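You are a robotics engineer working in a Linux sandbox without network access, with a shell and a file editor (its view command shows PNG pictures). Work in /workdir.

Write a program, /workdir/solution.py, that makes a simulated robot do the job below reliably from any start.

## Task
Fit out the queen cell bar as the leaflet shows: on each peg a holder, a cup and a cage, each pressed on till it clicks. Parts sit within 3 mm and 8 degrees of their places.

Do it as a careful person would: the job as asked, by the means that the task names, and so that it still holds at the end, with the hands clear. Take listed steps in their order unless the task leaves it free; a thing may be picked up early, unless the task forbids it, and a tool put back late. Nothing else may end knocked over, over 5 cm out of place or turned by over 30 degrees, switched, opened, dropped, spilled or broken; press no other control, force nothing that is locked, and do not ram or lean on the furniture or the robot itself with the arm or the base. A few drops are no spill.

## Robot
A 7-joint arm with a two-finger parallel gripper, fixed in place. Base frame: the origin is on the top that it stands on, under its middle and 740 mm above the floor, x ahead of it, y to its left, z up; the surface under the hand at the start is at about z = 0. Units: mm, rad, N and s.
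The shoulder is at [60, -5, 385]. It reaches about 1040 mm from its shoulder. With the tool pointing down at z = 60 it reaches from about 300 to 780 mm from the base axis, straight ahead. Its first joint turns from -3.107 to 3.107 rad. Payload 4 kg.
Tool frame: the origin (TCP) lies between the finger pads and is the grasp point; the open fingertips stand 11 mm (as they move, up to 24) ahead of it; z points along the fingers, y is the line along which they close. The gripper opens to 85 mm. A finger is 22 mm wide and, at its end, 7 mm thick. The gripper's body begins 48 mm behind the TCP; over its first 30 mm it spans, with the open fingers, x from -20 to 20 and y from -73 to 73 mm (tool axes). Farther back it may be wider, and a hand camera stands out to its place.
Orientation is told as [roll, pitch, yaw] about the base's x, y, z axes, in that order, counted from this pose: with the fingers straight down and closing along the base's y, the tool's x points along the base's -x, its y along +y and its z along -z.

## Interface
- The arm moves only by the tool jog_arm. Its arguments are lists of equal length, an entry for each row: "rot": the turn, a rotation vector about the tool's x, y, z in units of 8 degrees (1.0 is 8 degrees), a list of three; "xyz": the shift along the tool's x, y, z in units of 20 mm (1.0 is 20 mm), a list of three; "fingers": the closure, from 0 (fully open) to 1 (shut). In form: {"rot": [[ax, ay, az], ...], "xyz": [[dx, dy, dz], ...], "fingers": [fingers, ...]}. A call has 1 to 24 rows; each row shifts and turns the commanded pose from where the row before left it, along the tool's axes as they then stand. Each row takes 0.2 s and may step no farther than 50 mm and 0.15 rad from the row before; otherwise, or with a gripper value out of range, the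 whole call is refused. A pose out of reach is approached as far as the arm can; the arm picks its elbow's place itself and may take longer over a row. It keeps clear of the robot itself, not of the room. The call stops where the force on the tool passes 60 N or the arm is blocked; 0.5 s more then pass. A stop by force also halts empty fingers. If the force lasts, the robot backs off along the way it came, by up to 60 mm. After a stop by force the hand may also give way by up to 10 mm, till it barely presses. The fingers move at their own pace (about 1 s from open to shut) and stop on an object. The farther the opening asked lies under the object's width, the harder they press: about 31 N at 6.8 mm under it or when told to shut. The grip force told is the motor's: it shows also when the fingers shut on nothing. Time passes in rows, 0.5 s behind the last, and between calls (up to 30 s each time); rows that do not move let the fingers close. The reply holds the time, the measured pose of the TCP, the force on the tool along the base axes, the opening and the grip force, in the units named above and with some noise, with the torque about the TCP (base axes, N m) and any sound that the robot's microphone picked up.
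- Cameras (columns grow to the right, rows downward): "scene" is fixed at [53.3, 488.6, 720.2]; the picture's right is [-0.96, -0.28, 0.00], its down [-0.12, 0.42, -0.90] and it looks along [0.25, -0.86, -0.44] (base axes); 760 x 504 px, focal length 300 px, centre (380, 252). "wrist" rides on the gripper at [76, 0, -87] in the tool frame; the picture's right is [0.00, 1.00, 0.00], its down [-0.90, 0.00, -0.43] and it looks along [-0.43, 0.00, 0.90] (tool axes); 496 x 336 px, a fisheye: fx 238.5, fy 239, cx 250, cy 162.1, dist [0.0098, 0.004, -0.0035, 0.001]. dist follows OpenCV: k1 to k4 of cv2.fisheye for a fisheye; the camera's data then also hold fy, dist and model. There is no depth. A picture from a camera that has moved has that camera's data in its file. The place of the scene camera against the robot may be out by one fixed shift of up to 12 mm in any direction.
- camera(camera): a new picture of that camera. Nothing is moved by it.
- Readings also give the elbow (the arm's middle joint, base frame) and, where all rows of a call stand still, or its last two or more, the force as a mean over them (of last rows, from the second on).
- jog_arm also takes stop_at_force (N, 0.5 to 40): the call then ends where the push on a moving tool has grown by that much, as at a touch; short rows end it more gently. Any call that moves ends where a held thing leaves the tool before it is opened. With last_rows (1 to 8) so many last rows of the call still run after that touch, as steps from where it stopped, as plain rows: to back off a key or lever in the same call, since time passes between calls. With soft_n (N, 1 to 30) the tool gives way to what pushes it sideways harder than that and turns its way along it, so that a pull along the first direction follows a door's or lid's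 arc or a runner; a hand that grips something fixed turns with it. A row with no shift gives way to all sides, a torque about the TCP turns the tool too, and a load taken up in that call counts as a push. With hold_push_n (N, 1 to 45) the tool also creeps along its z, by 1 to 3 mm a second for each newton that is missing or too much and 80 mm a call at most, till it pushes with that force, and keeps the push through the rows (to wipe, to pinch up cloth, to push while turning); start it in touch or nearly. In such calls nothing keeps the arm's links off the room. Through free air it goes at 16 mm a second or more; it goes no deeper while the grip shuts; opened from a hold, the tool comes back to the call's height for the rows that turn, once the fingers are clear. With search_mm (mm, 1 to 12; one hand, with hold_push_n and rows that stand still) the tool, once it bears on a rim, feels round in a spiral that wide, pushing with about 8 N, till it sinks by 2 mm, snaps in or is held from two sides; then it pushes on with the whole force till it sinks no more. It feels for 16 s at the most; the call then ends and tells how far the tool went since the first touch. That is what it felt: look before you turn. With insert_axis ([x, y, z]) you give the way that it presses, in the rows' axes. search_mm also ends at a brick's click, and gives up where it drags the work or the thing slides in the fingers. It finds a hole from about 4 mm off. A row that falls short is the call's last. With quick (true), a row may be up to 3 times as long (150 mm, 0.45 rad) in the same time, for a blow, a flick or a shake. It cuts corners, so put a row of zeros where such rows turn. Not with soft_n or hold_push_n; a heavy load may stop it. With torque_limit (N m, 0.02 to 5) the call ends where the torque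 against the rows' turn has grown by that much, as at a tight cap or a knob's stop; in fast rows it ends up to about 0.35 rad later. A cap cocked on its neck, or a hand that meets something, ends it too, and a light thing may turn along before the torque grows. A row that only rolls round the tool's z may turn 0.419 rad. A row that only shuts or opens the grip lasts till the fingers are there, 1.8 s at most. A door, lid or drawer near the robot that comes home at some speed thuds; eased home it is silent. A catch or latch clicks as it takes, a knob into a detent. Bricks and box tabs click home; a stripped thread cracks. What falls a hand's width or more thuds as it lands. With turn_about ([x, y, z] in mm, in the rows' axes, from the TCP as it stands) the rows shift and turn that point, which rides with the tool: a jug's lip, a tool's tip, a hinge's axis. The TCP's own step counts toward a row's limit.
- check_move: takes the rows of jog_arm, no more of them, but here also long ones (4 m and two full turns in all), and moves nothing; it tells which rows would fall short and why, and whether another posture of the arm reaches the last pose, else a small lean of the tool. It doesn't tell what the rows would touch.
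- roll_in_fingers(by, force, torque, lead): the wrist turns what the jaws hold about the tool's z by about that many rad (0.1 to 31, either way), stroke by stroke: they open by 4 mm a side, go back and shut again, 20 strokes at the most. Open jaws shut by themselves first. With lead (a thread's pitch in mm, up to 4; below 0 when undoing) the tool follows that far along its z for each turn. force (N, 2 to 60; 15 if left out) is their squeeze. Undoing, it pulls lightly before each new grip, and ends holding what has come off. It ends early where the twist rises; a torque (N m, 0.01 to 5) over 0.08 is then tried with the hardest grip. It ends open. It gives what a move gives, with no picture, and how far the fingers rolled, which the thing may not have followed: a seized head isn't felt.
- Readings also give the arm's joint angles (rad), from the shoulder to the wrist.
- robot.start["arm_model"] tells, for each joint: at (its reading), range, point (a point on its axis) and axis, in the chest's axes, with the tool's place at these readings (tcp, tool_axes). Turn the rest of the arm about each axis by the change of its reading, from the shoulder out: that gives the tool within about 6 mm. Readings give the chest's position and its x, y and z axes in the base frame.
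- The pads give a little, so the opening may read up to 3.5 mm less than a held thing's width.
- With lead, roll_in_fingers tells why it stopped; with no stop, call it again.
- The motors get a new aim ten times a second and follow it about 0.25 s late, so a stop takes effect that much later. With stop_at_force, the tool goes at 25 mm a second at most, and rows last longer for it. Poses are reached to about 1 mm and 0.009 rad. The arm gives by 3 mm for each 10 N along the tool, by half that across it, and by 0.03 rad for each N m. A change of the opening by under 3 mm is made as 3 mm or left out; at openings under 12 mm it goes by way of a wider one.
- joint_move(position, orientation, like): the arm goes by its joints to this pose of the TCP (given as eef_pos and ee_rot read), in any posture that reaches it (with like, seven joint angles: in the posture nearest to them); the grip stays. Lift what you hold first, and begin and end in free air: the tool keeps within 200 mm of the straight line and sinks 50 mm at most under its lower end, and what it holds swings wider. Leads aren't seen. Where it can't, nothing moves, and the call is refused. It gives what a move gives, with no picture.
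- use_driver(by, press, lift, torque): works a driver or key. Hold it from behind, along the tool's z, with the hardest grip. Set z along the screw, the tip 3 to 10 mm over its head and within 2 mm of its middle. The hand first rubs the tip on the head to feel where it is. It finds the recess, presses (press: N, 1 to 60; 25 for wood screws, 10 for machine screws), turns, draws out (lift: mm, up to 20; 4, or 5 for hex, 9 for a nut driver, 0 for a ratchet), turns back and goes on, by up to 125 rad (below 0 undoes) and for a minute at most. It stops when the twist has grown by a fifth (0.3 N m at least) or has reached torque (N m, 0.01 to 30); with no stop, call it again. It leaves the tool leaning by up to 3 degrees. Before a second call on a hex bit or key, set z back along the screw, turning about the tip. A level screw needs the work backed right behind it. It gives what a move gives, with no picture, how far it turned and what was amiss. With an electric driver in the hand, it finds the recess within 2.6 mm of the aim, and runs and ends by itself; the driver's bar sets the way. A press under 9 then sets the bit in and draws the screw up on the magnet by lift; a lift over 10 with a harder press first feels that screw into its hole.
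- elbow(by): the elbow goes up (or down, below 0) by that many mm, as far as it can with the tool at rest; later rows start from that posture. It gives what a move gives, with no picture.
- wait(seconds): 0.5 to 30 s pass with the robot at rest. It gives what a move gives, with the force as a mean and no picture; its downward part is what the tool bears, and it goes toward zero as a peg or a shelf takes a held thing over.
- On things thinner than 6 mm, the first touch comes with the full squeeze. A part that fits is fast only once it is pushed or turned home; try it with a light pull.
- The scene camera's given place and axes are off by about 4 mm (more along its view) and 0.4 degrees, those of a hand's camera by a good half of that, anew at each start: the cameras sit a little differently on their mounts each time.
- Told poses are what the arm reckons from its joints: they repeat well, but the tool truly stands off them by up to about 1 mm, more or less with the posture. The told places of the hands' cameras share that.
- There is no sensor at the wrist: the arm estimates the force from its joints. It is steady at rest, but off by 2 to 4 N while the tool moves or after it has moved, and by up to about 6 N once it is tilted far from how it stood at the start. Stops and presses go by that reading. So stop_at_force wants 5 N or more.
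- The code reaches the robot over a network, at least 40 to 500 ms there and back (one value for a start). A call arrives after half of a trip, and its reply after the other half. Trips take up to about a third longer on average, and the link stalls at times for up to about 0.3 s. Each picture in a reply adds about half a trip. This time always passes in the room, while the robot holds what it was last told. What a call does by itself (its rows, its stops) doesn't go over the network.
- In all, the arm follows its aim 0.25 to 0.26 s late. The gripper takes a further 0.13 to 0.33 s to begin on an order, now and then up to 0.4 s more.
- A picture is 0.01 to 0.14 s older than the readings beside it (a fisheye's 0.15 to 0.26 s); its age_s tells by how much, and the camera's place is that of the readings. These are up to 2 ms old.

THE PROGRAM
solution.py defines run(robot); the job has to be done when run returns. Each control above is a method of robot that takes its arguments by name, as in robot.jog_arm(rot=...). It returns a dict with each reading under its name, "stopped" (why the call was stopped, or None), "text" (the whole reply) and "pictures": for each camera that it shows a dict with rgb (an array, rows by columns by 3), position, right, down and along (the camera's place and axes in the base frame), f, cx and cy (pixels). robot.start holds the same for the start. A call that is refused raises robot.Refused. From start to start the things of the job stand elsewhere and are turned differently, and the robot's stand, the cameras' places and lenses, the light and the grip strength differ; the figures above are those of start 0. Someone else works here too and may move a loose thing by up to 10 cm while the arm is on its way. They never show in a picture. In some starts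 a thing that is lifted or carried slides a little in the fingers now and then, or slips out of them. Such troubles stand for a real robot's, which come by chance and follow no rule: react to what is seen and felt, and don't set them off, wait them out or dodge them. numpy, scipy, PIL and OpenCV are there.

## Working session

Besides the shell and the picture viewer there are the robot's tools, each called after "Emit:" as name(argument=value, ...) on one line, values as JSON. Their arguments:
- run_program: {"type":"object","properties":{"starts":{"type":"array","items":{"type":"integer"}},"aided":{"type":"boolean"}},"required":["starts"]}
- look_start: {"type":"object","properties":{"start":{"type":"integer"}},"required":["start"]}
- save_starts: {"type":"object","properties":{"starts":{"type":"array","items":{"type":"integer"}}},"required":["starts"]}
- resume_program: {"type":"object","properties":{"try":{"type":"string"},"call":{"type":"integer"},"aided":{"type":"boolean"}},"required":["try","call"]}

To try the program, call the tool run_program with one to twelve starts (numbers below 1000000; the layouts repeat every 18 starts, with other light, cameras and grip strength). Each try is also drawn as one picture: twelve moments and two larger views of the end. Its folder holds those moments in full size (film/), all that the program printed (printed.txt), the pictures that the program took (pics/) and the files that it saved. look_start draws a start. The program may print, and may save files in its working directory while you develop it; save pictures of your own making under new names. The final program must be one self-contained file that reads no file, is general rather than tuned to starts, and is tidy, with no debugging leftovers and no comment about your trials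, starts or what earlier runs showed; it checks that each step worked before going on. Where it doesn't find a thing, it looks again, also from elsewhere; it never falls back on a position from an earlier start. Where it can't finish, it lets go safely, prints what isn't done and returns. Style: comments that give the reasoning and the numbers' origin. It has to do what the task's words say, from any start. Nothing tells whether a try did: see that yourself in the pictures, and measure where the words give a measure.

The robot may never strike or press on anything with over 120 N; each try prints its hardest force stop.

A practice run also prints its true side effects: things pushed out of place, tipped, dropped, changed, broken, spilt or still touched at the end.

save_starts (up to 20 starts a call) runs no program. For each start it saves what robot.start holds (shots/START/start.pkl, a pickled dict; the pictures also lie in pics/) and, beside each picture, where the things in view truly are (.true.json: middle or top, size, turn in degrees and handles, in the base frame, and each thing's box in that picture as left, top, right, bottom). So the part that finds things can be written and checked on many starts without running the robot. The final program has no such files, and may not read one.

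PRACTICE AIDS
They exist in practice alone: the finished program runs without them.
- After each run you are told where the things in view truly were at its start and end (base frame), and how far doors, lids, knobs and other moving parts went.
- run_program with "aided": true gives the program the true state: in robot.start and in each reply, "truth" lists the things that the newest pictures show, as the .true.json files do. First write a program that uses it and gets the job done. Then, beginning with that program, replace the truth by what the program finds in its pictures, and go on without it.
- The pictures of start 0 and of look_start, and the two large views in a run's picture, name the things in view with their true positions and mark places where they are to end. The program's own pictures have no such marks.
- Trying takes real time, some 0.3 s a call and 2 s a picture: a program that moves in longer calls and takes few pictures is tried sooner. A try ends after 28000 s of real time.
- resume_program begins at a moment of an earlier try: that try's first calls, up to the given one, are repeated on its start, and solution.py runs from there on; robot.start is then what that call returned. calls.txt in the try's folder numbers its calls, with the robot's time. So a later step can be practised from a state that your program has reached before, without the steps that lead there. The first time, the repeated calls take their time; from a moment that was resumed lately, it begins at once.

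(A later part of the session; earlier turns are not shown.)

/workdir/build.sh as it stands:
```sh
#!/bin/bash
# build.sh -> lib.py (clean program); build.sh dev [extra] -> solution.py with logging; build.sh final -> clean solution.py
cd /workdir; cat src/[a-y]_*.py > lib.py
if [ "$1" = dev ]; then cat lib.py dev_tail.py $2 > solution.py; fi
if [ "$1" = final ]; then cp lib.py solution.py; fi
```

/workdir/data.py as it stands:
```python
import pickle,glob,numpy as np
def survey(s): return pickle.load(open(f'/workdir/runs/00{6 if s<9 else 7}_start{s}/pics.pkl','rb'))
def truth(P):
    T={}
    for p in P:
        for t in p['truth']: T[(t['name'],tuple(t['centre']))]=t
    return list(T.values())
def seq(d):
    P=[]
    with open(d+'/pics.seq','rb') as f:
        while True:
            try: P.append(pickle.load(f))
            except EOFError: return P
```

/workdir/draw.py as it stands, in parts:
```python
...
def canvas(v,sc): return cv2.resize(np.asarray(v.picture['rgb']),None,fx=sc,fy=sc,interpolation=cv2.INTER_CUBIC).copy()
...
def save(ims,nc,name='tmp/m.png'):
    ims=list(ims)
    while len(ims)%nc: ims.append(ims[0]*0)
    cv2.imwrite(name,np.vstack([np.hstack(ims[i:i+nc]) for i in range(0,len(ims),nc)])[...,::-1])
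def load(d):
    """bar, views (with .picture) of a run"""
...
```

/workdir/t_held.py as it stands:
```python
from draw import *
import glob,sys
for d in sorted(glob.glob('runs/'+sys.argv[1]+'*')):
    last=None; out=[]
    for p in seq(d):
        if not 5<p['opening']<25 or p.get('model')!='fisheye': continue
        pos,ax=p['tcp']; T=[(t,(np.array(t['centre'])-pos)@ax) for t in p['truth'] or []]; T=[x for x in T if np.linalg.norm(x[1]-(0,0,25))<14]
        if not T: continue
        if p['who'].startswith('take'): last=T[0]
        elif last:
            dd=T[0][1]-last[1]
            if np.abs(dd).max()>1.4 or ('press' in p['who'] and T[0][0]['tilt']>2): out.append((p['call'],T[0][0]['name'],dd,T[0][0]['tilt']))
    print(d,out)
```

```bash
cd /workdir; cat src/j_job.py; cat dev_tail.py; cat x16.py; cat L Q summ.py
```

```text
# ----------------------------------------------------------------------------------------------- the job

# Places to look from: along and across the bar, height, quarter turns from the bar's direction, lean.
# The high ones show all the table round the bar twice or more; the low ones show the nails from three sides.
OVER_BAR = (-20, 0, 300, 0, 0)
FIRST_ROUND = ((-170, 0, 240, 0, 0), (-130, 50, 260, -1, 0), (-30, 10, 120, -1, 0), (130, 50, 260, -1, 0),
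               (220, 0, 260, 0, 0.4), (20, 0, 120, 0, 0), (-60, 0, 120, 0, 0), (30, -10, 120, 1, 0),
               (130, -50, 260, 1, 0), (-130, -50, 260, 1, 0))
HIGH_ROUND = (OVER_BAR, *(viewpoint for viewpoint in FIRST_ROUND if viewpoint[2] > 200))
WIDE_ROUND = ((-170, 170, 160, 1, 0), (0, 190, 160, 1, 0.3), (160, 160, 160, 0.5, 0.3), (0, -10, 130, 1, 0),
              (200, -60, 160, -0.5, 0.3), (70, -60, 160, -1, 0), (0, 10, 130, -1, 0), (-110, -60, 160, -1, 0))


class Job:
    def __init__(self, robot):
        self.robot = robot
        self.arm = Arm(robot)
        camera = View(robot.start["pictures"]["wrist"])
        self.tool = ((self.arm.pose.position - camera.position) @ camera.axes, camera.axes.T @ self.arm.axes)
        self.mount = np.zeros(6)
        self.bar = self.table = None
        self.loose, self.fitted = [], []
        self.held = None        # the part in the hand, in the tool frame
        self.grasp = None       # how it was taken
        self.grip_view = None   # and how it looked then

    # ---- looking

    def look(self):
        return HandView(self.robot.camera(camera="wrist")["pictures"]["wrist"], self.mount, self.tool, self.arm.gap)

    def viewpoint(self, along, across, z, quarters, lean):
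        return Pose(self.bar.point(along, across, z), self.bar.yaw + quarters * np.pi / 2, lean)

    def look_from(self, poses):
        views = []
        for pose in map(within_reach, poses):
            if self.table:
                self.travel(pose, opening=85)
            else:
                self.arm.move(pose, rest=3)
            views.append(self.look())
        return views

    def locate_bar(self):
        """Find the bar roughly in the scene picture or else from above, then to a millimetre with the hand camera."""
        arm, high = self.arm, 390.0     # well over the leaflet
        anywhere = (Frame(450, 130, 0), 450, np.radians(np.arange(-90, 90, 4)), 3.0)
        arm.move(arm.aim.at_height(high))
        bar = find_bar(View(self.robot.camera(camera="scene")["pictures"]["scene"]), *anywhere)
        above = (bar or anywhere[0]).point(0, 0, high)
        arm.move(Pose(above, arm.aim.yaw + azimuth(above) - azimuth(arm.aim.position)))
        arm.swing_to(Pose(above, azimuth(above)))
        self.bar = bar or find_bar(self.look(), *anywhere)
        for viewpoint in (OVER_BAR, (-40, 0, 220, 0, 0)) if self.bar else ():
            view, = self.look_from([self.viewpoint(*viewpoint)])
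            bar = find_bar(view, self.bar, 50, np.radians(np.arange(-8, 8.1, 1)), 1.0)
            if bar:
                self.bar = bar
                return view
        raise Trouble("the bar is not in sight")

    def first_survey(self):
        views = [self.locate_bar()]
        for shift in (0, 20):
            views += self.look_from(self.viewpoint(*point).shifted(shift * np.ones(3)) for point in FIRST_ROUND)
            calibration = calibrate([view for view in views if view.position[2] < 250], self.bar)
            if calibration:
                break
        else:
            raise Trouble("the nails on the bar can't be made out")
        bar, self.mount = calibration
        # The arm's own errors leave up to 1 mm across the fingers, which the fingers themselves show.
        views[0].set_mount(self.mount)
        across = finger_middle(views)
        self.mount[0] -= across
        self.bar = Frame(*bar.point(0, across)[:2], bar.yaw)
        for view in views:
            view.set_mount(self.mount)
        self.survey(views)

    def survey(self, views):
        """Map the table and the loose parts from these views, and from more if a part is missing."""
        self.map_table(views)
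        if any(map(self.missing, KINDS)):
            self.map_table(views + self.look_from(self.viewpoint(*point) for point in WIDE_ROUND))

    def map_table(self, views):
        scans = [Scan(view, self.bar, self.fitted) for view in views]
        before, self.loose = self.loose, []
        for part in find_parts(scans, self.bar):
            if self.missing(part.kind):
                # At first the parts stand as they were laid out. One that turns up later may have tumbled.
                part.sure = self.table is None and part.ready
                same = (old for old in before if old.kind is part.kind and np.linalg.norm(old.middle - part.middle) < 5)
                self.loose.append(next(same, part))
        self.table = TableMap(scans, self.bar, self.loose)

    def missing(self, kind):
        return len(PEG_OFFSETS) - sum(part.kind is kind for part in self.loose + self.fitted)

    def others(self, part):
        return [other for other in self.loose + self.fitted if other is not part]

    def examine(self, part):
        """Look closely from three sides how a part rests."""
        yaws = azimuth(part.middle) + np.array([-1.9, 0, 1.9])
        views = self.look_from(Pose(part.middle + 50 * heading(yaw), yaw).at_height(100) for yaw in yaws)
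        self.loose.remove(part)
        scans = [Scan(view, self.bar, self.loose + self.fitted) for view in views]
        part = resting_part(scans, self.bar, part.kind, part.middle)
        if not stands_free(scans, part):
            part = resting_part(scans, self.bar, part.kind, part.middle, propped=True)
        if sum(scan.shows(part) for scan in scans) < 0.2:
            raise Trouble(f"the {part.kind.name} is not where it seemed to be")
        self.loose.append(replace(part, sure=True))

    def check_unmoved(self, view, parts):
        """A part that someone has moved could be anywhere, also in the hand's way."""
        scan = Scan(view, self.bar, self.fitted)
        for part in parts:
            if scan.shows(part) < -0.7:
                self.loose.remove(part)
                raise Trouble(f"a {part.kind.name} is not where it was")

    # ---- moving

    def obstacles(self, but=None):
        return np.vstack([self.table.obstacles] + [rim for part in self.others(but) for rim in part.rims()])

    def travel(self, goal, opening=None):
        """Go up and across to above the goal, high enough for a cage anywhere and for all that is on the way."""
        arm, start, obstacles = self.arm, self.arm.aim, self.obstacles()
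        opening = opening or arm.opening
        boxes = np.vstack([hand_boxes(arm.gap), hand_boxes(opening)])
        if self.held:
            x, y, z = np.vstack(self.held.rims()).T
            boxes = np.vstack([boxes, (x.min(), x.max(), 0, y.max(), z.max())])
        z = CAGE.height + 12 + max(hang(pose, boxes) for pose in poses_along(route(start, goal, 0), 40))
        while z < 400 and any(clearance(pose, boxes, obstacles) < 11 for pose in poses_along(route(start, goal, z), 10)):
            z += 10
        if opening != arm.opening and start.position[2] < z - 15:       # the fingers may still be among things
            arm.move(start.at_height(z))
        arm.opening = opening
        arm.move(*route(start, goal, z), step=25 if self.held else 40, rest=3)
        arm.settle(tolerance=2)

    # ---- taking and putting down

    def choose(self, kind):
        """The best grasp of a part of this kind or, if all are hemmed in, of a part that is in their way."""
        wanted = [part for part in self.loose if part.kind is kind]
        in_the_way = [part for part in self.loose if any(part.gap_to(other) < 50 for other in wanted)]
        for parts in (wanted, in_the_way):
            options = [best_grasp(part, self.obstacles(but=part)) for part in parts]
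            _, grasp = min(options, key=lambda option: option[0], default=(0, None))
            if grasp:
                return grasp
        raise Trouble(f"no {kind.name} is in sight and within reach")

    def take(self, grasp):
        arm, part, name = self.arm, grasp.part, grasp.part.kind.name
        self.travel(grasp.pose, grasp.opening)
        view = self.look()
        self.check_unmoved(view, [other for other in self.loose if other is not part])
        self.loose.remove(part)
        scan = Scan(view, self.bar, self.others(part))
        grasp.part = best_fit([scan], [best_fit([scan], [part], 10, 1)], 2, 0.25)
        if scan.shows(grasp.part) < -0.2 or np.linalg.norm(grasp.part.middle - part.middle) > 9:
            raise Trouble(f"the {name} is not where it was")
        part, pose = grasp.part, grasp.pose
        arm.move(pose.at_height(arm.aim.position[2]))
        arm.lower(pose.position[2], step=5)
        if arm.height > pose.position[2] + 3:
            raise Trouble(f"the fingers met something on the way to the {name}")
        arm.settle()
        # Down here the hand's shade blurs the part's edges, so this look only tells whether it is still there.
        if Scan(self.look(), self.bar, self.others(part)).shows(part) < -0.2:
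            raise Trouble(f"the {name} is not between the fingers")
        arm.set_fingers(0)
        # An upright part's width reads the same within 0.8 mm. A fallen one only has to be got hold of.
        if abs(arm.gap - grasp.width) > 1.5 if part.ready else arm.gap < 5:
            arm.set_fingers(grasp.opening)
            raise Trouble(f"the fingers did not get the {name} as they should")
        self.held = Part(part.kind, (part.middle - arm.pose.position) @ arm.axes * (1, 0, 1), part.axis @ arm.axes,
                         sure=part.ready)
        self.grasp, self.grip_view = grasp, self.look()

    def places(self):
        """Poses in which the held part can be put down, each with the part as it will then rest."""
        held, grasp, obstacles = self.held, self.grasp, self.obstacles()
        boxes = hand_boxes(grasp.opening)
        for spot in self.table.free_spots(self.bar, self.loose):
            # The steep lean of a quarter turn folds the elbow up to its limit, unless the arm is well stretched.
            if grasp.tip and np.linalg.norm((spot - SHOULDER)[:2]) < 560:
                continue
            for yaw in azimuth(spot) + np.radians([0, 30, -30, 70, -70, 110, -110, 150, -150]):
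                pose = Pose(spot, yaw, grasp.lean + grasp.tip)
                drop = -(np.vstack(held.rims()) @ pose.axes[2]).min()
                part = Part(held.kind, spot + (drop + pose.axes[2] @ held.middle) * UP, pose.axes @ held.axis)
                pose = pose.shifted(-pose.axes @ held.middle).at_height(max(drop, hang(pose, boxes)))
                if reachable(pose) and reachable(pose.shifted(120 * UP)) and clearance(pose, boxes, obstacles) > 20:
                    stands = abs(part.axis[2]) > 0.9        # from a slight tilt it rights itself
                    yield pose, replace(part, axis=np.sign(part.axis[2]) * UP, sure=held.sure) if stands else part

    def put_down(self):
        """Put the held part on a free spot from which it can be taken in a better way."""
        arm, obstacles = self.arm, self.obstacles()
        options = [(best_grasp(part, obstacles)[0] + 0.05 * rank, pose, part)
                   for rank, (pose, part) in enumerate(islice(self.places(), 80))]
        _, pose, part = min(options, key=lambda option: option[0], default=(0, self.grasp.pose, self.grasp.part))
        self.travel(pose)
        self.check_unmoved(self.look(), self.loose)
        arm.lower(pose.position[2] + 8, step=5)
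        arm.lower(pose.position[2] - 4)
        if arm.height > pose.position[2] + 15:
            self.table.block(part.middle)
            raise Trouble(f"something is in the way where the {part.kind.name} was to be put down")
        arm.set_fingers(self.grasp.opening)
        self.held = None
        self.loose.append(part)

    # ---- fitting

    def press(self, free, lowest, snaps):
        """Push on in steps of 5 N till the part snaps. `free` is the force that was read in free air."""
        arm = self.arm
        aim, touch = arm.aim, arm.pose.position
        for _ in range(12):
            # Push fits take 24 N at most. After the snap, 15 N make sure that the part is right down.
            if arm.force[2] - free > (15 if arm.snaps > snaps else 28) or arm.height < lowest:
                break
            # Under load the arm also gives way sideways; steering against that keeps the push straight.
            arm.move(arm.aim.shifted(-5 * UP / STIFFNESS + (touch - arm.pose.position) * (0.7, 0.7, 0)), step=1)
        # A slight push is kept till the fingers are open, as a few newtons of pull would undo the snap.
        arm.move(aim.at_height(arm.height - 3 / STIFFNESS[2]), step=3)

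    def press_on(self, seat):
        """Carry the held part to its seat and press it on. True if it snapped home."""
        arm, kind, snaps = self.arm, seat.kind, self.arm.snaps
        home = Pose(seat.middle, self.bar.yaw)
        home = home.shifted(-home.axes @ self.held.middle)
        rim = home.position[2] + kind.stroke
        self.travel(home)
        arm.move(home.at_height(rim + 12), step=20, rest=2)
        arm.settle()
        if arm.gap < 5 or has_slid(self.held, self.grip_view, self.look()):
            raise Trouble(f"the {kind.name} has slid in the fingers")
        free = arm.force[2]
        arm.lower(home.position[2] - 2)
        # A part that is off by more than its chamfer stops on the rim, and has to feel for the way in.
        if -1.3 < arm.height - rim < 3:
            arm.feel_in()
        if -1.3 < arm.height - rim:
            raise Trouble(f"the {kind.name} does not go on")
        self.press(free, home.position[2] - 1.5, snaps)
        arm.set_fingers(self.grasp.opening + 4)
        self.held = None
        arm.move(self.over(seat), step=20)
        return arm.snaps > snaps

    def over(self, seat):
        """The pose in which the fingertips just clear a part that stands on the rim of this seat."""
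        return Pose(seat.at(seat.kind.height + seat.kind.stroke + 8 + fingertip(0)), self.bar.yaw)

    def thumb(self, seat):
        """Feel with the shut fingertips for a part that sits loosely on this seat, and press it. True if it snapped."""
        arm, snaps = self.arm, self.arm.snaps
        top = seat.at(seat.kind.height)[2] + fingertip(0)
        self.travel(self.over(seat))
        arm.set_fingers(0)
        arm.settle()
        free = arm.force[2]
        arm.lower(top - 4)
        proud = arm.height - top
        if -2.5 < proud < seat.kind.stroke - 1.5:
            self.press(free, top - 2.5, snaps)
        arm.move(self.over(seat), step=10)
        if arm.snaps == snaps and proud > -2.5:         # it sits crooked, and has to come off again
            self.loose.append(replace(seat, middle=seat.middle + proud * UP, sure=True))
        return arm.snaps > snaps

    def advance(self, seat):
        """Take one step toward filling a seat. True when its part is home."""
        for part in self.loose:
            if part.kind is seat.kind and not part.sure:
                self.examine(part)
                return False
        # A part that is nowhere on the table may have slipped from the fingers right on to its seat.
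        if self.missing(seat.kind) and self.thumb(seat):
            return True
        self.take(self.choose(seat.kind))
        if self.grasp.direct and self.held.kind is seat.kind:
            return self.press_on(seat)
        self.put_down()
        return False

    def free_hand(self):
        """Put down what is still held: on a free spot, or failing that on whatever is under the hand."""
        for _ in range(3):
            if self.held is None or self.arm.gap < 5:
                self.held = None
                return
            self.held.sure = False
            try:
                return self.put_down()
            except Trouble as trouble:
                print(trouble)
        self.held = None
        self.arm.lower(0, step=5)
        self.arm.set_fingers(self.grasp.opening)

    def fill(self, seat):
        troubles = 0
        for _ in range(24):     # one that has landed upside down takes about ten steps
            try:
                if self.advance(seat):
                    self.fitted.append(seat)
                    return
            except Trouble as trouble:
                troubles += 1
                if troubles > 6:
                    raise
                print(f"{trouble}; looking again")
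                self.free_hand()
                self.survey(self.look_from(self.viewpoint(*point) for point in HIGH_ROUND))
        raise Trouble(f"no {seat.kind.name} would go on")

    def fit_out(self):
        self.first_survey()
        # The pegs are filled away from the robot, so that the camera never stands over a fitted cage.
        for kind in KINDS:
            for peg in PEG_OFFSETS:
                self.fill(Part(kind, self.bar.point(peg, 0, PLATE_Z + kind.seat_z + kind.height / 2), UP))

    def withdraw(self):
        """End with the hand empty and clear, and with a last check by ear and by eye."""
        if self.table:
            self.free_hand()
            view, = self.look_from([self.viewpoint(0, 60, 200, -1, 0)])
            scan = Scan(view, self.bar, [])
            if self.arm.snaps < len(self.fitted) or any(scan.shows(p) < 0.1 for p in self.fitted if p.kind is CAGE):
                raise Trouble("a part that was fitted seems to have come loose")


def run(robot):
    job = Job(robot)
    for step in (job.fit_out, job.withdraw):
        try:
            step()
        except (Trouble, robot.Refused) as trouble:
            print(f"Not done: {trouble}")
    for kind in KINDS:
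        print(f"{sum(part.kind is kind for part in job.fitted)} of {len(PEG_OFFSETS)} {kind.name}s are on")


# ======================= DEV ONLY
import pickle as _pickle, traceback as _tb, builtins as _b, sys as _sys
np.set_printoptions(precision=1, suppress=True, linewidth=220)
def log(*a):
    with open('log.txt', 'a') as f: _b.print(*a, file=f)
class Spy:
    def __init__(s, r): s.r = r; s.start = r.start; s.Refused = r.Refused; s.n = 0; s.k = 0; s.last = r.start; s.truth = r.start.get('truth') or []
    def __getattr__(s, name):
        def call(**kw):
            s.n += 1
            who = '>'.join(f.name for f in _tb.extract_stack()[-10:-1] if f.name not in ('jog', 'try_move', 'run', '<module>', 'main', '_run0', '_run_code', '_run_module_as_main', 'move', 'fit_out', 'fill', 'advance', 'w', 'lower'))
            try: r = getattr(s.r, name)(**kw)
            except s.Refused as e: log(s.n, name, 'REFUSED', e); raise
            if r.get('truth'): s.truth = r['truth']
            if name == 'camera':
                p = dict(r['pictures'][kw['camera']]); l = s.last
                p['tcp'] = (np.array(l['eef_pos']), Rotation.from_euler('xyz', l['ee_rot']).as_matrix() @ np.diag([-1., 1, -1])); p['opening'] = l['opening']; p['truth'] = r.get('truth'); p['who'] = who; p['call'] = s.n
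                with open('pics.seq', 'ab') as f: _pickle.dump(p, f)
                near = [(t['name'], t['centre'], t['tilt'], t['foot_top_z']) for t in r.get('truth') or [] if np.hypot(*(np.array(t['centre']) - l['eef_pos'])[:2]) < 28]
                log(s.n, who, 'PIC', s.k, near); s.k += 1
            elif 'eef_pos' in r:
                s.last = r
                skip = ('time', 'eef_pos', 'ee_rot', 'wrist_force', 'torque', 'opening', 'finger_force', 'joint angles', 'elbow:', 'joints allow', 'chest', 'mean force')
                log(s.n, who, len(kw.get('xyz', ())), f"t{r['time']:.0f}", r['eef_pos'], r['ee_rot'], 'F', r['wrist_force'], 'o', r['opening'], r['finger_force'], 'q', np.array(r['joint angles']), ' | '.join(l for l in r['text'].split('\n') if not l.startswith(skip)))
            else: log(s.n, name, r['text'].replace('\n', ' | '))
            return r
        return call
Part.__repr__ = lambda p: f"{p.kind.name}{p.middle}{(p.axis*10).round(1)}{'S' if p.sure else ''}"
Grasp.__repr__ = lambda g: f"G({g.part} {np.degrees([g.yaw, g.lean, g.tip])} {g.aside} {'E' if g.endwise else ''})"
def _wrap(cls, name, before=None, after=None):
    f = getattr(cls, name)
    def w(s, *a, **k):
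        if before: before(s, *a)
        r = f(s, *a, **k)
        if after: after(s, r, *a)
        return r
    setattr(cls, name, w)
def _cal(s, r, *a):
    log('MAP', s.table.leaflet, s.loose)
    _pickle.dump(((s.bar.x, s.bar.y, s.bar.yaw), s.mount, s.tool), open('cal.pkl', 'wb'))
_wrap(Job, 'map_table', after=_cal)
_wrap(Job, 'examine', lambda s, p: log('EXAMINE', p), lambda s, r, p: log('EXAMINED', s.loose[-1]))
_wrap(Job, 'take', lambda s, g: log('TAKE', g), lambda s, r, g: log('HELD', g.part, s.held))
_wrap(Job, 'put_down', after=lambda s, r: log('PUT', s.loose[-1]))
def _seat(s, seat): s._seat = seat
def _off(s):
    m = s.arm.pose.position + s.arm.axes @ s.held.middle if s.held else s.arm.pose.position - (24 + s._seat.kind.height / 2) * UP
    return (m - s._seat.middle) @ turn(s.bar.yaw * UP)
_wrap(Job, 'press_on', _seat); _wrap(Job, 'thumb', _seat, lambda s, r, seat: log('THUMB', r))
_wrap(Job, 'press', lambda s, *a: log('TOUCH', s._seat.kind.name, _off(s)), lambda s, r, f, l, n: log('PRESSED', s._seat.kind.name, s.arm.snaps - n, _off(s)))
def print(*a): log('SAY', *a); _b.print(*a)
_run0 = globals().get('run')
def run(robot):
    global SPY
    SPY = Spy(robot)
    try: globals().get('experiment', _run0)(SPY)
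    except Exception: log(_tb.format_exc()); raise

class Dropper(Spy):
    """opens the fingers in mid-travel now and then, and words the reply as the robot would"""
    def jog_arm(s, **kw):
        call = Spy.__getattr__(s, 'jog_arm'); job = s.job
        names = [f.name for f in _tb.extract_stack()]
        n = len(kw['xyz'])
        if job.held and 'travel' in names and 'settle' not in names and n > 8 and len(job.fitted) in s.todo:
            s.todo.remove(len(job.fitted))
            k = int(s.rng.integers(max(2, n // 3), n - 3)); m = min(n, k + 4)
            f = [1.0] * k + [1 - (s.last['opening'] + 9) / 85] * (m - k)
            call(xyz=kw['xyz'][:m], rot=kw['rot'][:m], fingers=f)
            r = dict(call(xyz=[[0, 0, 0]] * 3, rot=[[0, 0, 0]] * 3, fingers=[1.0] * 3))
            log('DROP', job.held.kind.name, r['eef_pos'])
            r['stopped'] = 'left'; r['text'] += ' the held thing left the tool'
            return r
        return call(**kw)
def run(robot):
    global SPY, Job
    SPY = Dropper(robot); SPY.rng = np.random.default_rng(int(abs(robot.start['eef_pos'][0] * 10)) + SEED)
    SPY.todo = [int(4 * k + SPY.rng.integers(4)) for k in range(3)]
    _wrap(Job, '__init__', after=lambda s, r, *a: setattr(SPY, 'job', s))
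    try: _run0(SPY)
    except Exception: log(_tb.format_exc()); raise
SEED = 0
#!/bin/bash
# L run_start from to
awk -v a=$2 -v b=$3 '$1 ~ /^[0-9]+$/ {n=$1} n>=a && n<=b' runs/$1/log.txt | sed 's/ q \[[^]]*\]//; s/the force on the tool changed by as much as was asked.*/TOUCH/' | cut -c1-${4:-210}
#!/bin/bash
awk -v a=$2 -v b=$3 '$1 ~ /^[0-9]+$/ {n=$1} n>=a && n<=b' runs/$1/log.txt | grep -v " PIC " | sed -E 's/ F \[[^]]*\] o [0-9.]+ [0-9.]+//; s/ t[0-9]+ / /; s/the force on the tool changed by as much as was asked.*/TOUCH/; s/; the commanded.*//' | cut -c1-${4:-200}
import sys,re,glob
for d in sorted(glob.glob(f'runs/{sys.argv[1]}*'),key=lambda d:int(re.search(r'start(\d+)',d)[1])):
    L=open(d+'/log.txt').read().split('\n'); print('==',d); row=[]; n=0
    for l in L:
        if l[:1].isdigit(): n=l.split()[0]
        if l.startswith(('TOUCH','PRESSED')):
            v=re.findall(r'-?\d+\.\d*',l)
            row.append({'T':f" {l.split()[1][:2]}:",'P':'>'}[l[0]]+v[2]+('' if l[0]!='P' or l.split()[2]=='1' else 'n'+l.split()[2]))
        elif l.startswith('THUMB '): row.append('/'+l)
        elif l.startswith('PUT '): row.append(' put')
        elif l.startswith(('SAY','EXAMINED','DROP','Traceback')) and ' are on' not in l or re.search('heard: (?!snap)|left|slid|slip|REFUSED|out of reach|blocked|spiral',l):
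            if row: print(''.join(row)); row=[]
            print('   ',n,re.sub(r' q \[[^]]*\]| \[[^]]*\](?= F)','',l)[:230])
    print(''.join(row))
```

```bash
cd /workdir; ls runs | tail -8; python summ.py 022 | cut -c1-220; cat draw.py ed.py
```

```text
020_start1077
021_start2
022_start1001
022_start1007
022_start1034
022_start1057
022_start1061
022_start1077
== runs/022_start1001
 ho:6.2>-0.4 ho:4.5>0.4 ho:1.3>0.3
    93 DROP holder [536.3, 11.8, 115.7]
    93 SAY a part has slipped from the fingers; looking again
    115 EXAMINED holder[ 518.9 -116.9   10. ][ -0.  -0. -10.]S
 put
    137 EXAMINED holder[573.5 261.5  11.2][ 8.7  4.4 -2.1]S
 put
    157 EXAMINED holder[451.  190.5  11.1][ 8.9  4.1 -2.1]S
 put
    178 EXAMINED holder[570. 261.  10.][ 0.  0. 10.]S
 ho:6.2>-1.9
    210 210 press_on>travel>jog_arm 9 t500 [469.7, -39.3, 119.3] F [0.4, -2.5, -0.6] o 20.8 0.1 heard: thud
    211 DROP cup [470.0, -39.0, 119.1]
    211 SAY a part has slipped from the fingers; looking again
    232 EXAMINED cup[518.7 -67.2   8.5][ 0.  0. 10.]S
 cu:1.1>-2.4 cu:1.5>-0.8 put cu:1.4>0.
    311 SAY the cup has slid in the fingers; looking again
 put
    338 EXAMINED cup[452.  189.    8.5][ 0.  0. 10.]S
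 cu:1.6>-0.4
    367 DROP cage [369.9, 16.6, 153.4]
    367 SAY a part has slipped from the fingers; looking again
 ca:1.2>-0.2/THUMB True ca:1.5>0. ca:10.>-0.3
    458 SAY the cage has slid in the fingers; looking again
 put
    485 EXAMINED cage[428. 118.  36.][ 0.  0. 10.]S
 ca:1.2>-0.6
== runs/022_start1007
    33 EXAMINED holder[606.2 -24.8  10. ][ 0.  0. 10.]S
 ho:5.7>-0.4 ho:6.2>-0.2 ho:1.4>0.2
    105 DROP holder [581.9, 116.3, 113.9]
    105 SAY a part has slipped from the fingers; looking again
    126 EXAMINED holder[643.9 -81.1  11.1][ 5.2  8.3 -2.1]S
 put
    147 EXAMINED holder[620.  -4.  10.][ 0.  0. 10.]S
 ho:5.9>-0.2 cu:1.3>-0.1 cu:1.3>0.1 put cu:1.5>0.1
    250 DROP cup [580.8, 115.9, 119.4]
    250 SAY a part has slipped from the fingers; looking again
 cu:1.3>0.2/THUMB True ca:1.2>-0.1
    320 DROP cage [472.9, 115.9, 154.2]
    320 SAY a part has slipped from the fingers; looking again
    341 EXAMINED cage[584.5 291.7  12.4][-6.3 -7.8  0. ]S
 ca:1.2>-0.1 ca:1.2>0.1 put
    402 EXAMINED cage[502.   -3.   12.5][ 8.6 -5.1 -0. ]S
 put
    425 EXAMINED cage[622.  -4.  36.][ 0.  0. 10.]S
 ca:1.2>-0.2
== runs/022_start1034
 ho:6.3>0.4 ho:5.9>-0.3 ho:5.8>-0.3
    98 DROP holder [578.9, 14.5, 114.9]
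    98 SAY a part has slipped from the fingers; looking again
    119 EXAMINED holder[576.3 -19.3  20. ][ 0.  0. 10.]S
 put
    139 EXAMINED holder[547. 141.  10.][ 0.  0. 10.]S
 ho:6.3>0.1 cu:1.7>0.1 cu:1.6>-0.1 put cu:0.9>-0.9
    240 240 put_down>travel>jog_arm 16 t502 [465.5, 65.8, 120.4] F [-1.9, 1.5, 1.1] o 20.9 0.0 heard: thud
    241 DROP cup [465.7, 65.7, 120.1]
    241 SAY a part has slipped from the fingers; looking again
    262 EXAMINED cup[417.5 105.4   6.6][ 8.4  5.5 -0.7]S
 put
    282 EXAMINED cup[546. 116.   6.][9.7 2.3 0. ]S
 put
    302 EXAMINED cup[692.  165.    8.5][ 0.  0. 10.]S
 cu:1.6>0.1 ca:1.5>0.1 ca:1.3>-0.
    370 370 press_on>travel>jog_arm 8 t777 [510.8, -28.6, 152.7] F [-1.1, 0.9, 0.8] o 32.4 0.0 heard: thud
    371 DROP cage [510.9, -28.8, 153.0]
    371 SAY a part has slipped from the fingers; looking again
    392 EXAMINED cage[491.3 -96.2  36. ][ 0.  0. 10.]S
 ca:1.1>-0.3 put ca:1.1>-0.4
== runs/022_start1057
 ho:1.8>0.6
    54 DROP holder [422.5, 113.7, 115.3]
    54 SAY a part has slipped from the fingers; looking again
    75 EXAMINED holder[459.2 207.2  11.2][-3.2 -9.2 -2.1]S
 ho:0.2>-0.6 ho:3.9>-0.1 put
    140 EXAMINED holder[378.  236.   11.4][ 9.8  0.8 -2.1]S
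 put
    163 EXAMINED holder[548. 284.  10.][ 0.  0. 10.]S
 ho:6.4>-1. cu:5.2>-1.1 cu:2.3>-0.8
    236 DROP cup [477.3, 113.5, 118.1]
    236 SAY a part has slipped from the fingers; looking again
    257 EXAMINED cup[431.4 192.6   5.8][ 9.6 -2.7  0. ]S
 put cu:1.4>-1.1 put
    308 EXAMINED cup[500.  236.    5.9][8.7 4.9 0. ]S
    316 316 put_down>travel>jog_arm 21 t682 [528.8, 273.3, 120.0] F [0.5, -0.4, -1.4] o 0.0 23.1 stopped in row 12: the held thing left the tool; the commanded pose is now the measured one
    316 SAY a part has slipped from the fingers; looking again
    337 EXAMINED cup[555.4 306.3   8.5][ -0.  -0. -10.]S
 put
    360 EXAMINED cup[644.  283.    5.8][9.1 4.2 0. ]S
 put
    380 EXAMINED cup[451. 238.   6.][8.4 5.5 0. ]S
 put
    401 EXAMINED cup[644.  283.    8.5][ 0.  0. 10.]S
 cu:1.6>-0.5
    430 DROP cage [369.7, 113.6, 152.7]
    430 SAY a part has slipped from the fingers; looking again
    466 EXAMINED cage[423.1  -8.5  12.4][-9.1 -4.2  0. ]S
/THUMB False put/THUMB False ca:1.>-1.5/THUMB False put/THUMB False ca:1.2>-0.1/THUMB False put
    584 EXAMINED cage[458.  229.5  12.7][10.  0.  0.]S
/THUMB False
    596 SAY the cage is not between the fingers; looking again
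    618 EXAMINED cage[463.2  15.2  36. ][ 0.  0. 10.]S
    625 EXAMINED cage[549.6 233.7  12.7][10.   0.4  0. ]S
 ca:1.2>-0.5 put
    666 EXAMINED cage[426.5 236.   12.7][8.4 5.5 0. ]S
 put
    689 EXAMINED cage[621.  -4.  36.][ 0.  0. 10.]S
 ca:1.4>0.1
== runs/022_start1061
 ho:5.8>-1.5 ho:6.1>-0.2
    82 DROP holder [527.5, 116.0, 116.4]
    82 SAY a part has slipped from the fingers; looking again
    103 EXAMINED holder[567.6 235.7  11.3][ 9.7 -1.2 -2.1]S
 ho:6.1>-0.4 put
    144 EXAMINED holder[495.5  -3.5  11.3][ 9.8  0.  -2.1]S
 put
    165 EXAMINED holder[693.  -3.  10.][ 0.  0. 10.]S
 ho:5.5>-0.5 cu:1.6>-1.3 cu:1.4>-0.7 put cu:1.2>-1.9
    264 DROP cup [558.7, 123.6, 119.2]
    264 SAY a part has slipped from the fingers; looking again
    300 EXAMINED cup[528.9 136.5  18.5][ 0.  0. 10.]S
    308 SAY the fingers did not get the cup as they should; looking again
    346 EXAMINED cup[-136.3  442.5    5.8][-0.5 10.   0. ]S
    354 SAY the fingers did not get the cup as they should; looking again
    393 EXAMINED cup[-136.3  423.7    6. ][-0.9 -9.9  0.7]S
    403 SAY the fingers did not get the cup as they should; looking again
    442 EXAMINED cup[-135.5  426.6    6.1][-1.3 -9.8  1.4]S
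    450 SAY the fingers did not get the cup as they should; looking again
/THUMB False
    486 SAY no cup is in sight and within reach; looking again
    522 EXAMINED cup[-135.4  435.7    5.8][-0.9 10.   0. ]S
    530 SAY Not done: the fingers did not get the cup as they should

== runs/022_start1077
 ho:5.8>-0.1 ho:6.4>0.2 ho:6.2>0.
    101 DROP holder [436.1, 295.8, 114.0]
    101 SAY a part has slipped from the fingers; looking again
    122 EXAMINED holder[475.4 235.9  10. ][ 0.  0. 10.]S
 ho:6.1>0. cu:1.2>0.1 cu:1.3>0. cu:1.4>-0.4
    212 DROP cup [435.4, 316.2, 118.6]
    212 SAY a part has slipped from the fingers; looking again
    233 EXAMINED cup[448.7 519.    5.9][ 2.9 -9.6  0. ]S
 put
    255 EXAMINED cup[284.  333.    5.8][8.9 4.5 0. ]S
 put
    277 EXAMINED cup[380.  476.    8.5][ 0.  0. 10.]S
 cu:1.5>-0.1
    306 DROP cage [320.3, 201.1, 152.7]
    306 SAY a part has slipped from the fingers; looking again
    327 EXAMINED cage[401.4 202.6  12.6][8.6 5.1 0. ]S
    334 EXAMINED cage[428.8 153.8  12.5][ 9.8 -1.9  0. ]S
 put ca:1.3>0. put ca:1.5>0.1 put
    418 EXAMINED cage[285.5 334.   12.6][5.7 8.2 0. ]S
 put
    441 EXAMINED cage[404. 453.  36.][ 0.  0. 10.]S
 ca:1.6>0.
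    464 SAY the fingers met something on the way to the cage; looking again
    486 EXAMINED cage[401.1 202.3  12.6][ 8.6  5.1 -0. ]S
    491 SAY the fingers met something on the way to the cage; looking again
    513 EXAMINED cage[401.1 202.5  12.6][ 8.6  5.1 -0. ]S
    518 SAY the fingers met something on the way to the cage; looking again
    541 EXAMINED cage[400.7 202.3  12.6][ 8.6  5.1 -0. ]S
    546 SAY the fingers met something on the way to the cage; looking again
    569 EXAMINED cage[400.9 202.5  12.6][ 8.6  5.1 -0. ]S
    574 SAY the fingers met something on the way to the cage; looking again
    596 EXAMINED cage[400.9 202.6  12.6][ 8.6  5.1 -0. ]S
    601 SAY the fingers met something on the way to the cage; looking again
    624 EXAMINED cage[401.1 202.3  12.6][ 8.6  5.1 -0. ]S
    629 SAY Not done: the fingers met something on the way to the cage

import numpy as np, cv2, pickle
from lib import *
from data import seq
np.set_printoptions(precision=2,suppress=True,linewidth=200)
K={'cup holder':HOLDER,'cell cup':CUP,'roller cage':CAGE}
def canvas(v,sc): return cv2.resize(np.asarray(v.picture['rgb']),None,fx=sc,fy=sc,interpolation=cv2.INTER_CUBIC).copy()
def part(im,v,p,sc,col=(255,0,0)):
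    for r in p.rims(32):
        h=cv2.convexHull(np.round(((v.project(r)+.5)*sc-.5)*16).astype(np.int32))
        cv2.polylines(im,[h],True,col,1,cv2.LINE_AA,4)
def save(ims,nc,name='tmp/m.png'):
    ims=list(ims)
    while len(ims)%nc: ims.append(ims[0]*0)
    cv2.imwrite(name,np.vstack([np.hstack(ims[i:i+nc]) for i in range(0,len(ims),nc)])[...,::-1])
def load(d):
    """bar, views (with .picture) of a run"""
    if not d.startswith('runs'): d='runs/'+d
    W=[p for p in seq(d) if p.get('model')=='fisheye']
    CAL=pickle.load(open('cal2.pkl','rb'))
    if d in CAL: bar,m,tool=CAL[d]
    else: bar,m,tool=pickle.load(open(d+'/cal.pkl','rb'))
    V=[]
    for p in W:
        v=HandView(p,m,tool,p['opening']); v.picture=p; v.who=p['who']; v.truth=p['truth'] or []; v.call=p['call']; V.append(v)
    return Frame(*bar),V
def crop(v,p,im=None,sc=1,size=150):
    s=int((2.6*p.kind.height if p.kind is not CAGE else 110)*v.focal[0]/np.linalg.norm(p.middle-v.position))*sc
    return cv2.resize(cv2.getRectSubPix(canvas(v,sc) if im is None else im,(s,s),tuple((v.project(p.middle)+.5)*sc-.5)),(size,size),interpolation=cv2.INTER_AREA)
def sub(f,a,b):
    f='/workdir/src/'+f; s=open(f).read(); assert s.count(a)==1,(f,s.count(a),a); open(f,'w').write(s.replace(a,b))
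```

```bash
cd /workdir; ./L 022_start1077 455 470 330; ./L 022_start1061 262 356 260 | grep -v look_from; python t_held.py 022 | tail -20
```

```text
455 press_on>press>jog_arm 3 t839 [398.3, 278.5, 110.0] [-0.003, -0.004, -2.354] F [-3.3, -0.7, 11.7] o 23.1 27.2 
456 press_on>press>jog_arm 3 t840 [398.4, 278.6, 109.8] [-0.003, -0.005, -2.355] F [-4.2, -1.4, 15.9] o 23.1 27.5 
457 press_on>press>jog_arm 3 t841 [397.9, 277.8, 108.5] [-0.003, -0.005, -2.355] F [-4.6, -1.5, 18.2] o 23.1 26.8 heard: snap
458 press_on>press>jog_arm 3 t842 [397.8, 277.7, 108.6] [-0.003, -0.002, -2.354] F [-2.3, 0.7, 5.4] o 23.1 26.5 
PRESSED cage 1 [ 0.2 -0.5  0. ]
459 press_on>set_fingers>jog_arm 3 t844 [397.7, 277.6, 108.5] [-0.003, 0.0, -2.354] F [-1.1, 1.7, 0.4] o 42.0 0.0 
460 press_on>jog_arm 3 t846 [398.3, 277.5, 161.0] [-0.003, 0.0, -2.354] F [-0.9, 0.3, -0.3] o 42.0 0.0 
TAKE G(cage[401.4 202.6  12.6][8.6 5.1 0. ]S [-59.2   0.    0. ] 8.0 E)
461 take>travel>jog_arm 17 t850 [406.5, 196.4, 136.5] [0.001, -0.002, 2.11] F [-0.2, -0.1, 0.7] o 84.9 0.1 
462 take>look PIC 134 [('roller cage', [402.0, 203.0, 12.0], 90, [-4.0, 28.0])]
463 take>jog_arm 1 t851 [406.6, 196.4, 136.6] [0.001, -0.002, 2.112] F [-0.1, 0.0, 0.7] o 84.9 0.0 
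464 take>jog_arm 23 t857 [407.6, 196.0, 28.5] [0.001, -0.003, 2.11] F [-0.8, 1.4, 1.6] o 84.9 0.0 stopped in row 23: TOUCH
SAY the fingers met something on the way to the cage; looking again
465 look_from>travel>jog_arm 2 t858 [406.5, 196.6, 95.5] [0.0, -0.002, 2.112] F [-0.6, 0.2, -0.9] o 84.9 0.0 
466 look_from>travel>jog_arm 17 t862 [364.9, 244.8, 300.9] [0.0, -0.002, -2.353] F [0.1, -0.2, -3.0] o 84.9 0.0 
467 look_from>look PIC 135 [('cup holder', [359.0, 239.0, 46.0], 0, [36.0, 56.0]), ('cell cup', [359.0, 239.0, 58.0], 0, [49.0, 66.0]), ('roller cage', [359.0, 239.0, 76.0], 0, [40.0, 112.0])]
468 look_from>travel>jog_arm 9 t864 [259.0, 138.1, 240.3] [0.0, -0.002, -2.353] F [0.8, -0.1, 0.8] o 84.9 0.1 
469 look_from>look PIC 136 []
470 look_from>travel>jog_arm 16 t868 [251.1, 201.8, 260.9] [-0.002, -0.002, 2.358] F [0.5, -2.7, 0.1] o 84.9 0.0 
262 take>look PIC 73 [('cell cup', [433.0, 175.0, 9.0], 0, [0.0, 17.0])]
HELD cup[432.6 175.5   8.5][ 0.  0. 10.]S cup[ 0.7 -0.  25.7][  0.   0. -10.]S
263 press_on>travel>jog_arm 10 t466 [558.8, 123.6, 118.3] [0.0, -0.003, 3.127] F [-0.1, -0.8, -0.5] o 21.6 0.0 
264 press_on>travel>jog_arm 3 t467 [558.7, 123.6, 119.2] [0.002, -0.003, 3.127] F [-0.1, -0.5, 0.0] o 0.0 24.9 
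DROP cup [558.7, 123.6, 119.2]
SAY a part has slipped from the fingers; looking again
MAP Frame(x=np.float64(524.6936838645438), y=np.float64(-119.05137871263851), yaw=np.float64(0.10471975511965978)) [cage[374.9  60.9  36. ][ 0.  0. 10.]S, cage[387.2 188.3  36. ][ 0.  0. 10.]S, cage[340.  203.4  36. ][ 0.  0. 10.]S, cage[521.8 199.6  36. ][ 0.
MAP Frame(x=np.float64(524.6936838645438), y=np.float64(-119.05137871263851), yaw=np.float64(0.10471975511965978)) [cage[374.9  60.9  36. ][ 0.  0. 10.]S, cage[521.8 199.6  36. ][ 0.  0. 10.], cage[387.2 188.3  36. ][ 0.  0. 10.]S, cage[340.  203.4  36. ][ 0. 
EXAMINE cup[529.9 136.5  18.5][ 0.  0. 10.]
EXAMINED cup[528.9 136.5  18.5][ 0.  0. 10.]S
TAKE G(cup[528.9 136.5  18.5][ 0.  0. 10.]S [86.2  0.   0. ] 8.0 )
301 take>travel>jog_arm 9 t565 [530.1, 143.4, 108.7] [0.004, 0.0, -1.632] F [1.3, 0.8, 1.2] o 24.0 0.1 
302 take>look PIC 92 [('cell cup', [529.0, 135.0, 18.0], 0, [9.0, 26.0])]
303 take>jog_arm 1 t566 [530.3, 147.8, 108.8] [0.002, 0.0, -1.632] F [1.3, -0.7, 1.2] o 24.0 0.1 
304 take>jog_arm 13 t569 [530.2, 147.7, 45.0] [0.002, 0.0, -1.632] F [0.9, -1.4, 0.1] o 24.0 0.1 
305 take>settle>jog_arm 2 t570 [529.2, 148.8, 43.5] [0.002, 0.0, -1.641] F [1.7, -1.4, 0.1] o 24.0 0.1 
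306 take>look PIC 93 [('cell cup', [529.0, 135.0, 18.0], 0, [9.0, 26.0])]
307 take>set_fingers>jog_arm 3 t572 [529.1, 151.3, 44.3] [0.002, 0.005, -1.639] F [1.3, 2.2, -0.5] o 0.0 20.7 
308 take>set_fingers>jog_arm 3 t574 [529.6, 148.4, 44.2] [0.0, -0.003, -1.639] F [1.1, -0.3, -0.6] o 24.0 0.1 
SAY the fingers did not get the cup as they should; looking again
MAP Frame(x=np.float64(524.6936838645438), y=np.float64(-119.05137871263851), yaw=np.float64(0.10471975511965978)) [cage[374.9  60.9  36. ][ 0.  0. 10.]S, cage[387.2 188.3  36. ][ 0.  0. 10.]S, cage[340.  203.4  36. ][ 0.  0. 10.]S, cage[521.8 199.6  36. ][ 0.
MAP Frame(x=np.float64(524.6936838645438), y=np.float64(-119.05137871263851), yaw=np.float64(0.10471975511965978)) [cage[374.9  60.9  36. ][ 0.  0. 10.]S, cage[521.8 199.6  36. ][ 0.  0. 10.], cage[387.2 188.3  36. ][ 0.  0. 10.]S, cage[340.  203.4  36. ][ 0. 
EXAMINE cup[-147.3  458.     5.9][ -0.5 -10.    0. ]
EXAMINED cup[-136.3  442.5    5.8][-0.5 10.   0. ]S
TAKE G(cup[-136.3  442.5    5.8][-0.5 10.   0. ]S [93.1 10.   0. ] 0.0 )
347 take>travel>jog_arm 23 t679 [-135.5, 441.9, 109.2] [-0.003, 0.174, -1.513] F [0.0, -0.8, 0.5] o 24.4 0.0 
348 take>look PIC 112 []
349 take>jog_arm 1 t680 [-135.5, 441.8, 109.0] [-0.003, 0.174, -1.513] F [0.0, -0.8, 0.4] o 24.4 0.1 
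350 take>jog_arm 17 t684 [-135.5, 442.6, 26.6] [-0.003, 0.174, -1.513] F [-0.2, -1.7, 0.1] o 24.4 0.0 
351 take>settle>jog_arm 2 t685 [-135.5, 441.5, 26.3] [-0.003, 0.174, -1.513] F [0.1, -1.3, 0.1] o 24.4 0.0 
352 take>look PIC 113 []
353 take>set_fingers>jog_arm 3 t687 [-135.5, 441.6, 26.3] [-0.003, 0.175, -1.522] F [-0.2, -1.1, 0.1] o 0.0 23.3 
354 take>set_fingers>jog_arm 3 t688 [-135.5, 441.6, 26.3] [-0.003, 0.175, -1.522] F [-0.1, -1.1, 0.1] o 24.0 0.0 
SAY the fingers did not get the cup as they should; looking again
runs/022_start1001 [(458, 'roller cage', array([-1.72, -0.68,  0.19]), 1), (460, 'roller cage', array([-2.36, -1.32,  0.09]), 1)]
runs/022_start1007 []
runs/022_start1034 []
runs/022_start1057 []
runs/022_start1061 []
runs/022_start1077 []
```

```bash
cd /workdir; cat > tmp/v.py <<'E'
import sys; sys.path.insert(0,'.')
from draw import *
bar,V=load('022_start1077')
a=[v for v in V if v.call in (462,)]
b=[v for v in V if 'examine' in v.who and 480<v.call<487]
bar2,V2=load('022_start1061')
c=[v for v in V2 if v.call in (302,306,348)]
d=[v for v in V2 if 'examine' in v.who and 340<v.call<347]
save([canvas(v,1) for v in a+b[:2]+c+d],3)
E
./build.sh; python tmp/v.py
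```

```text
(no output)
```

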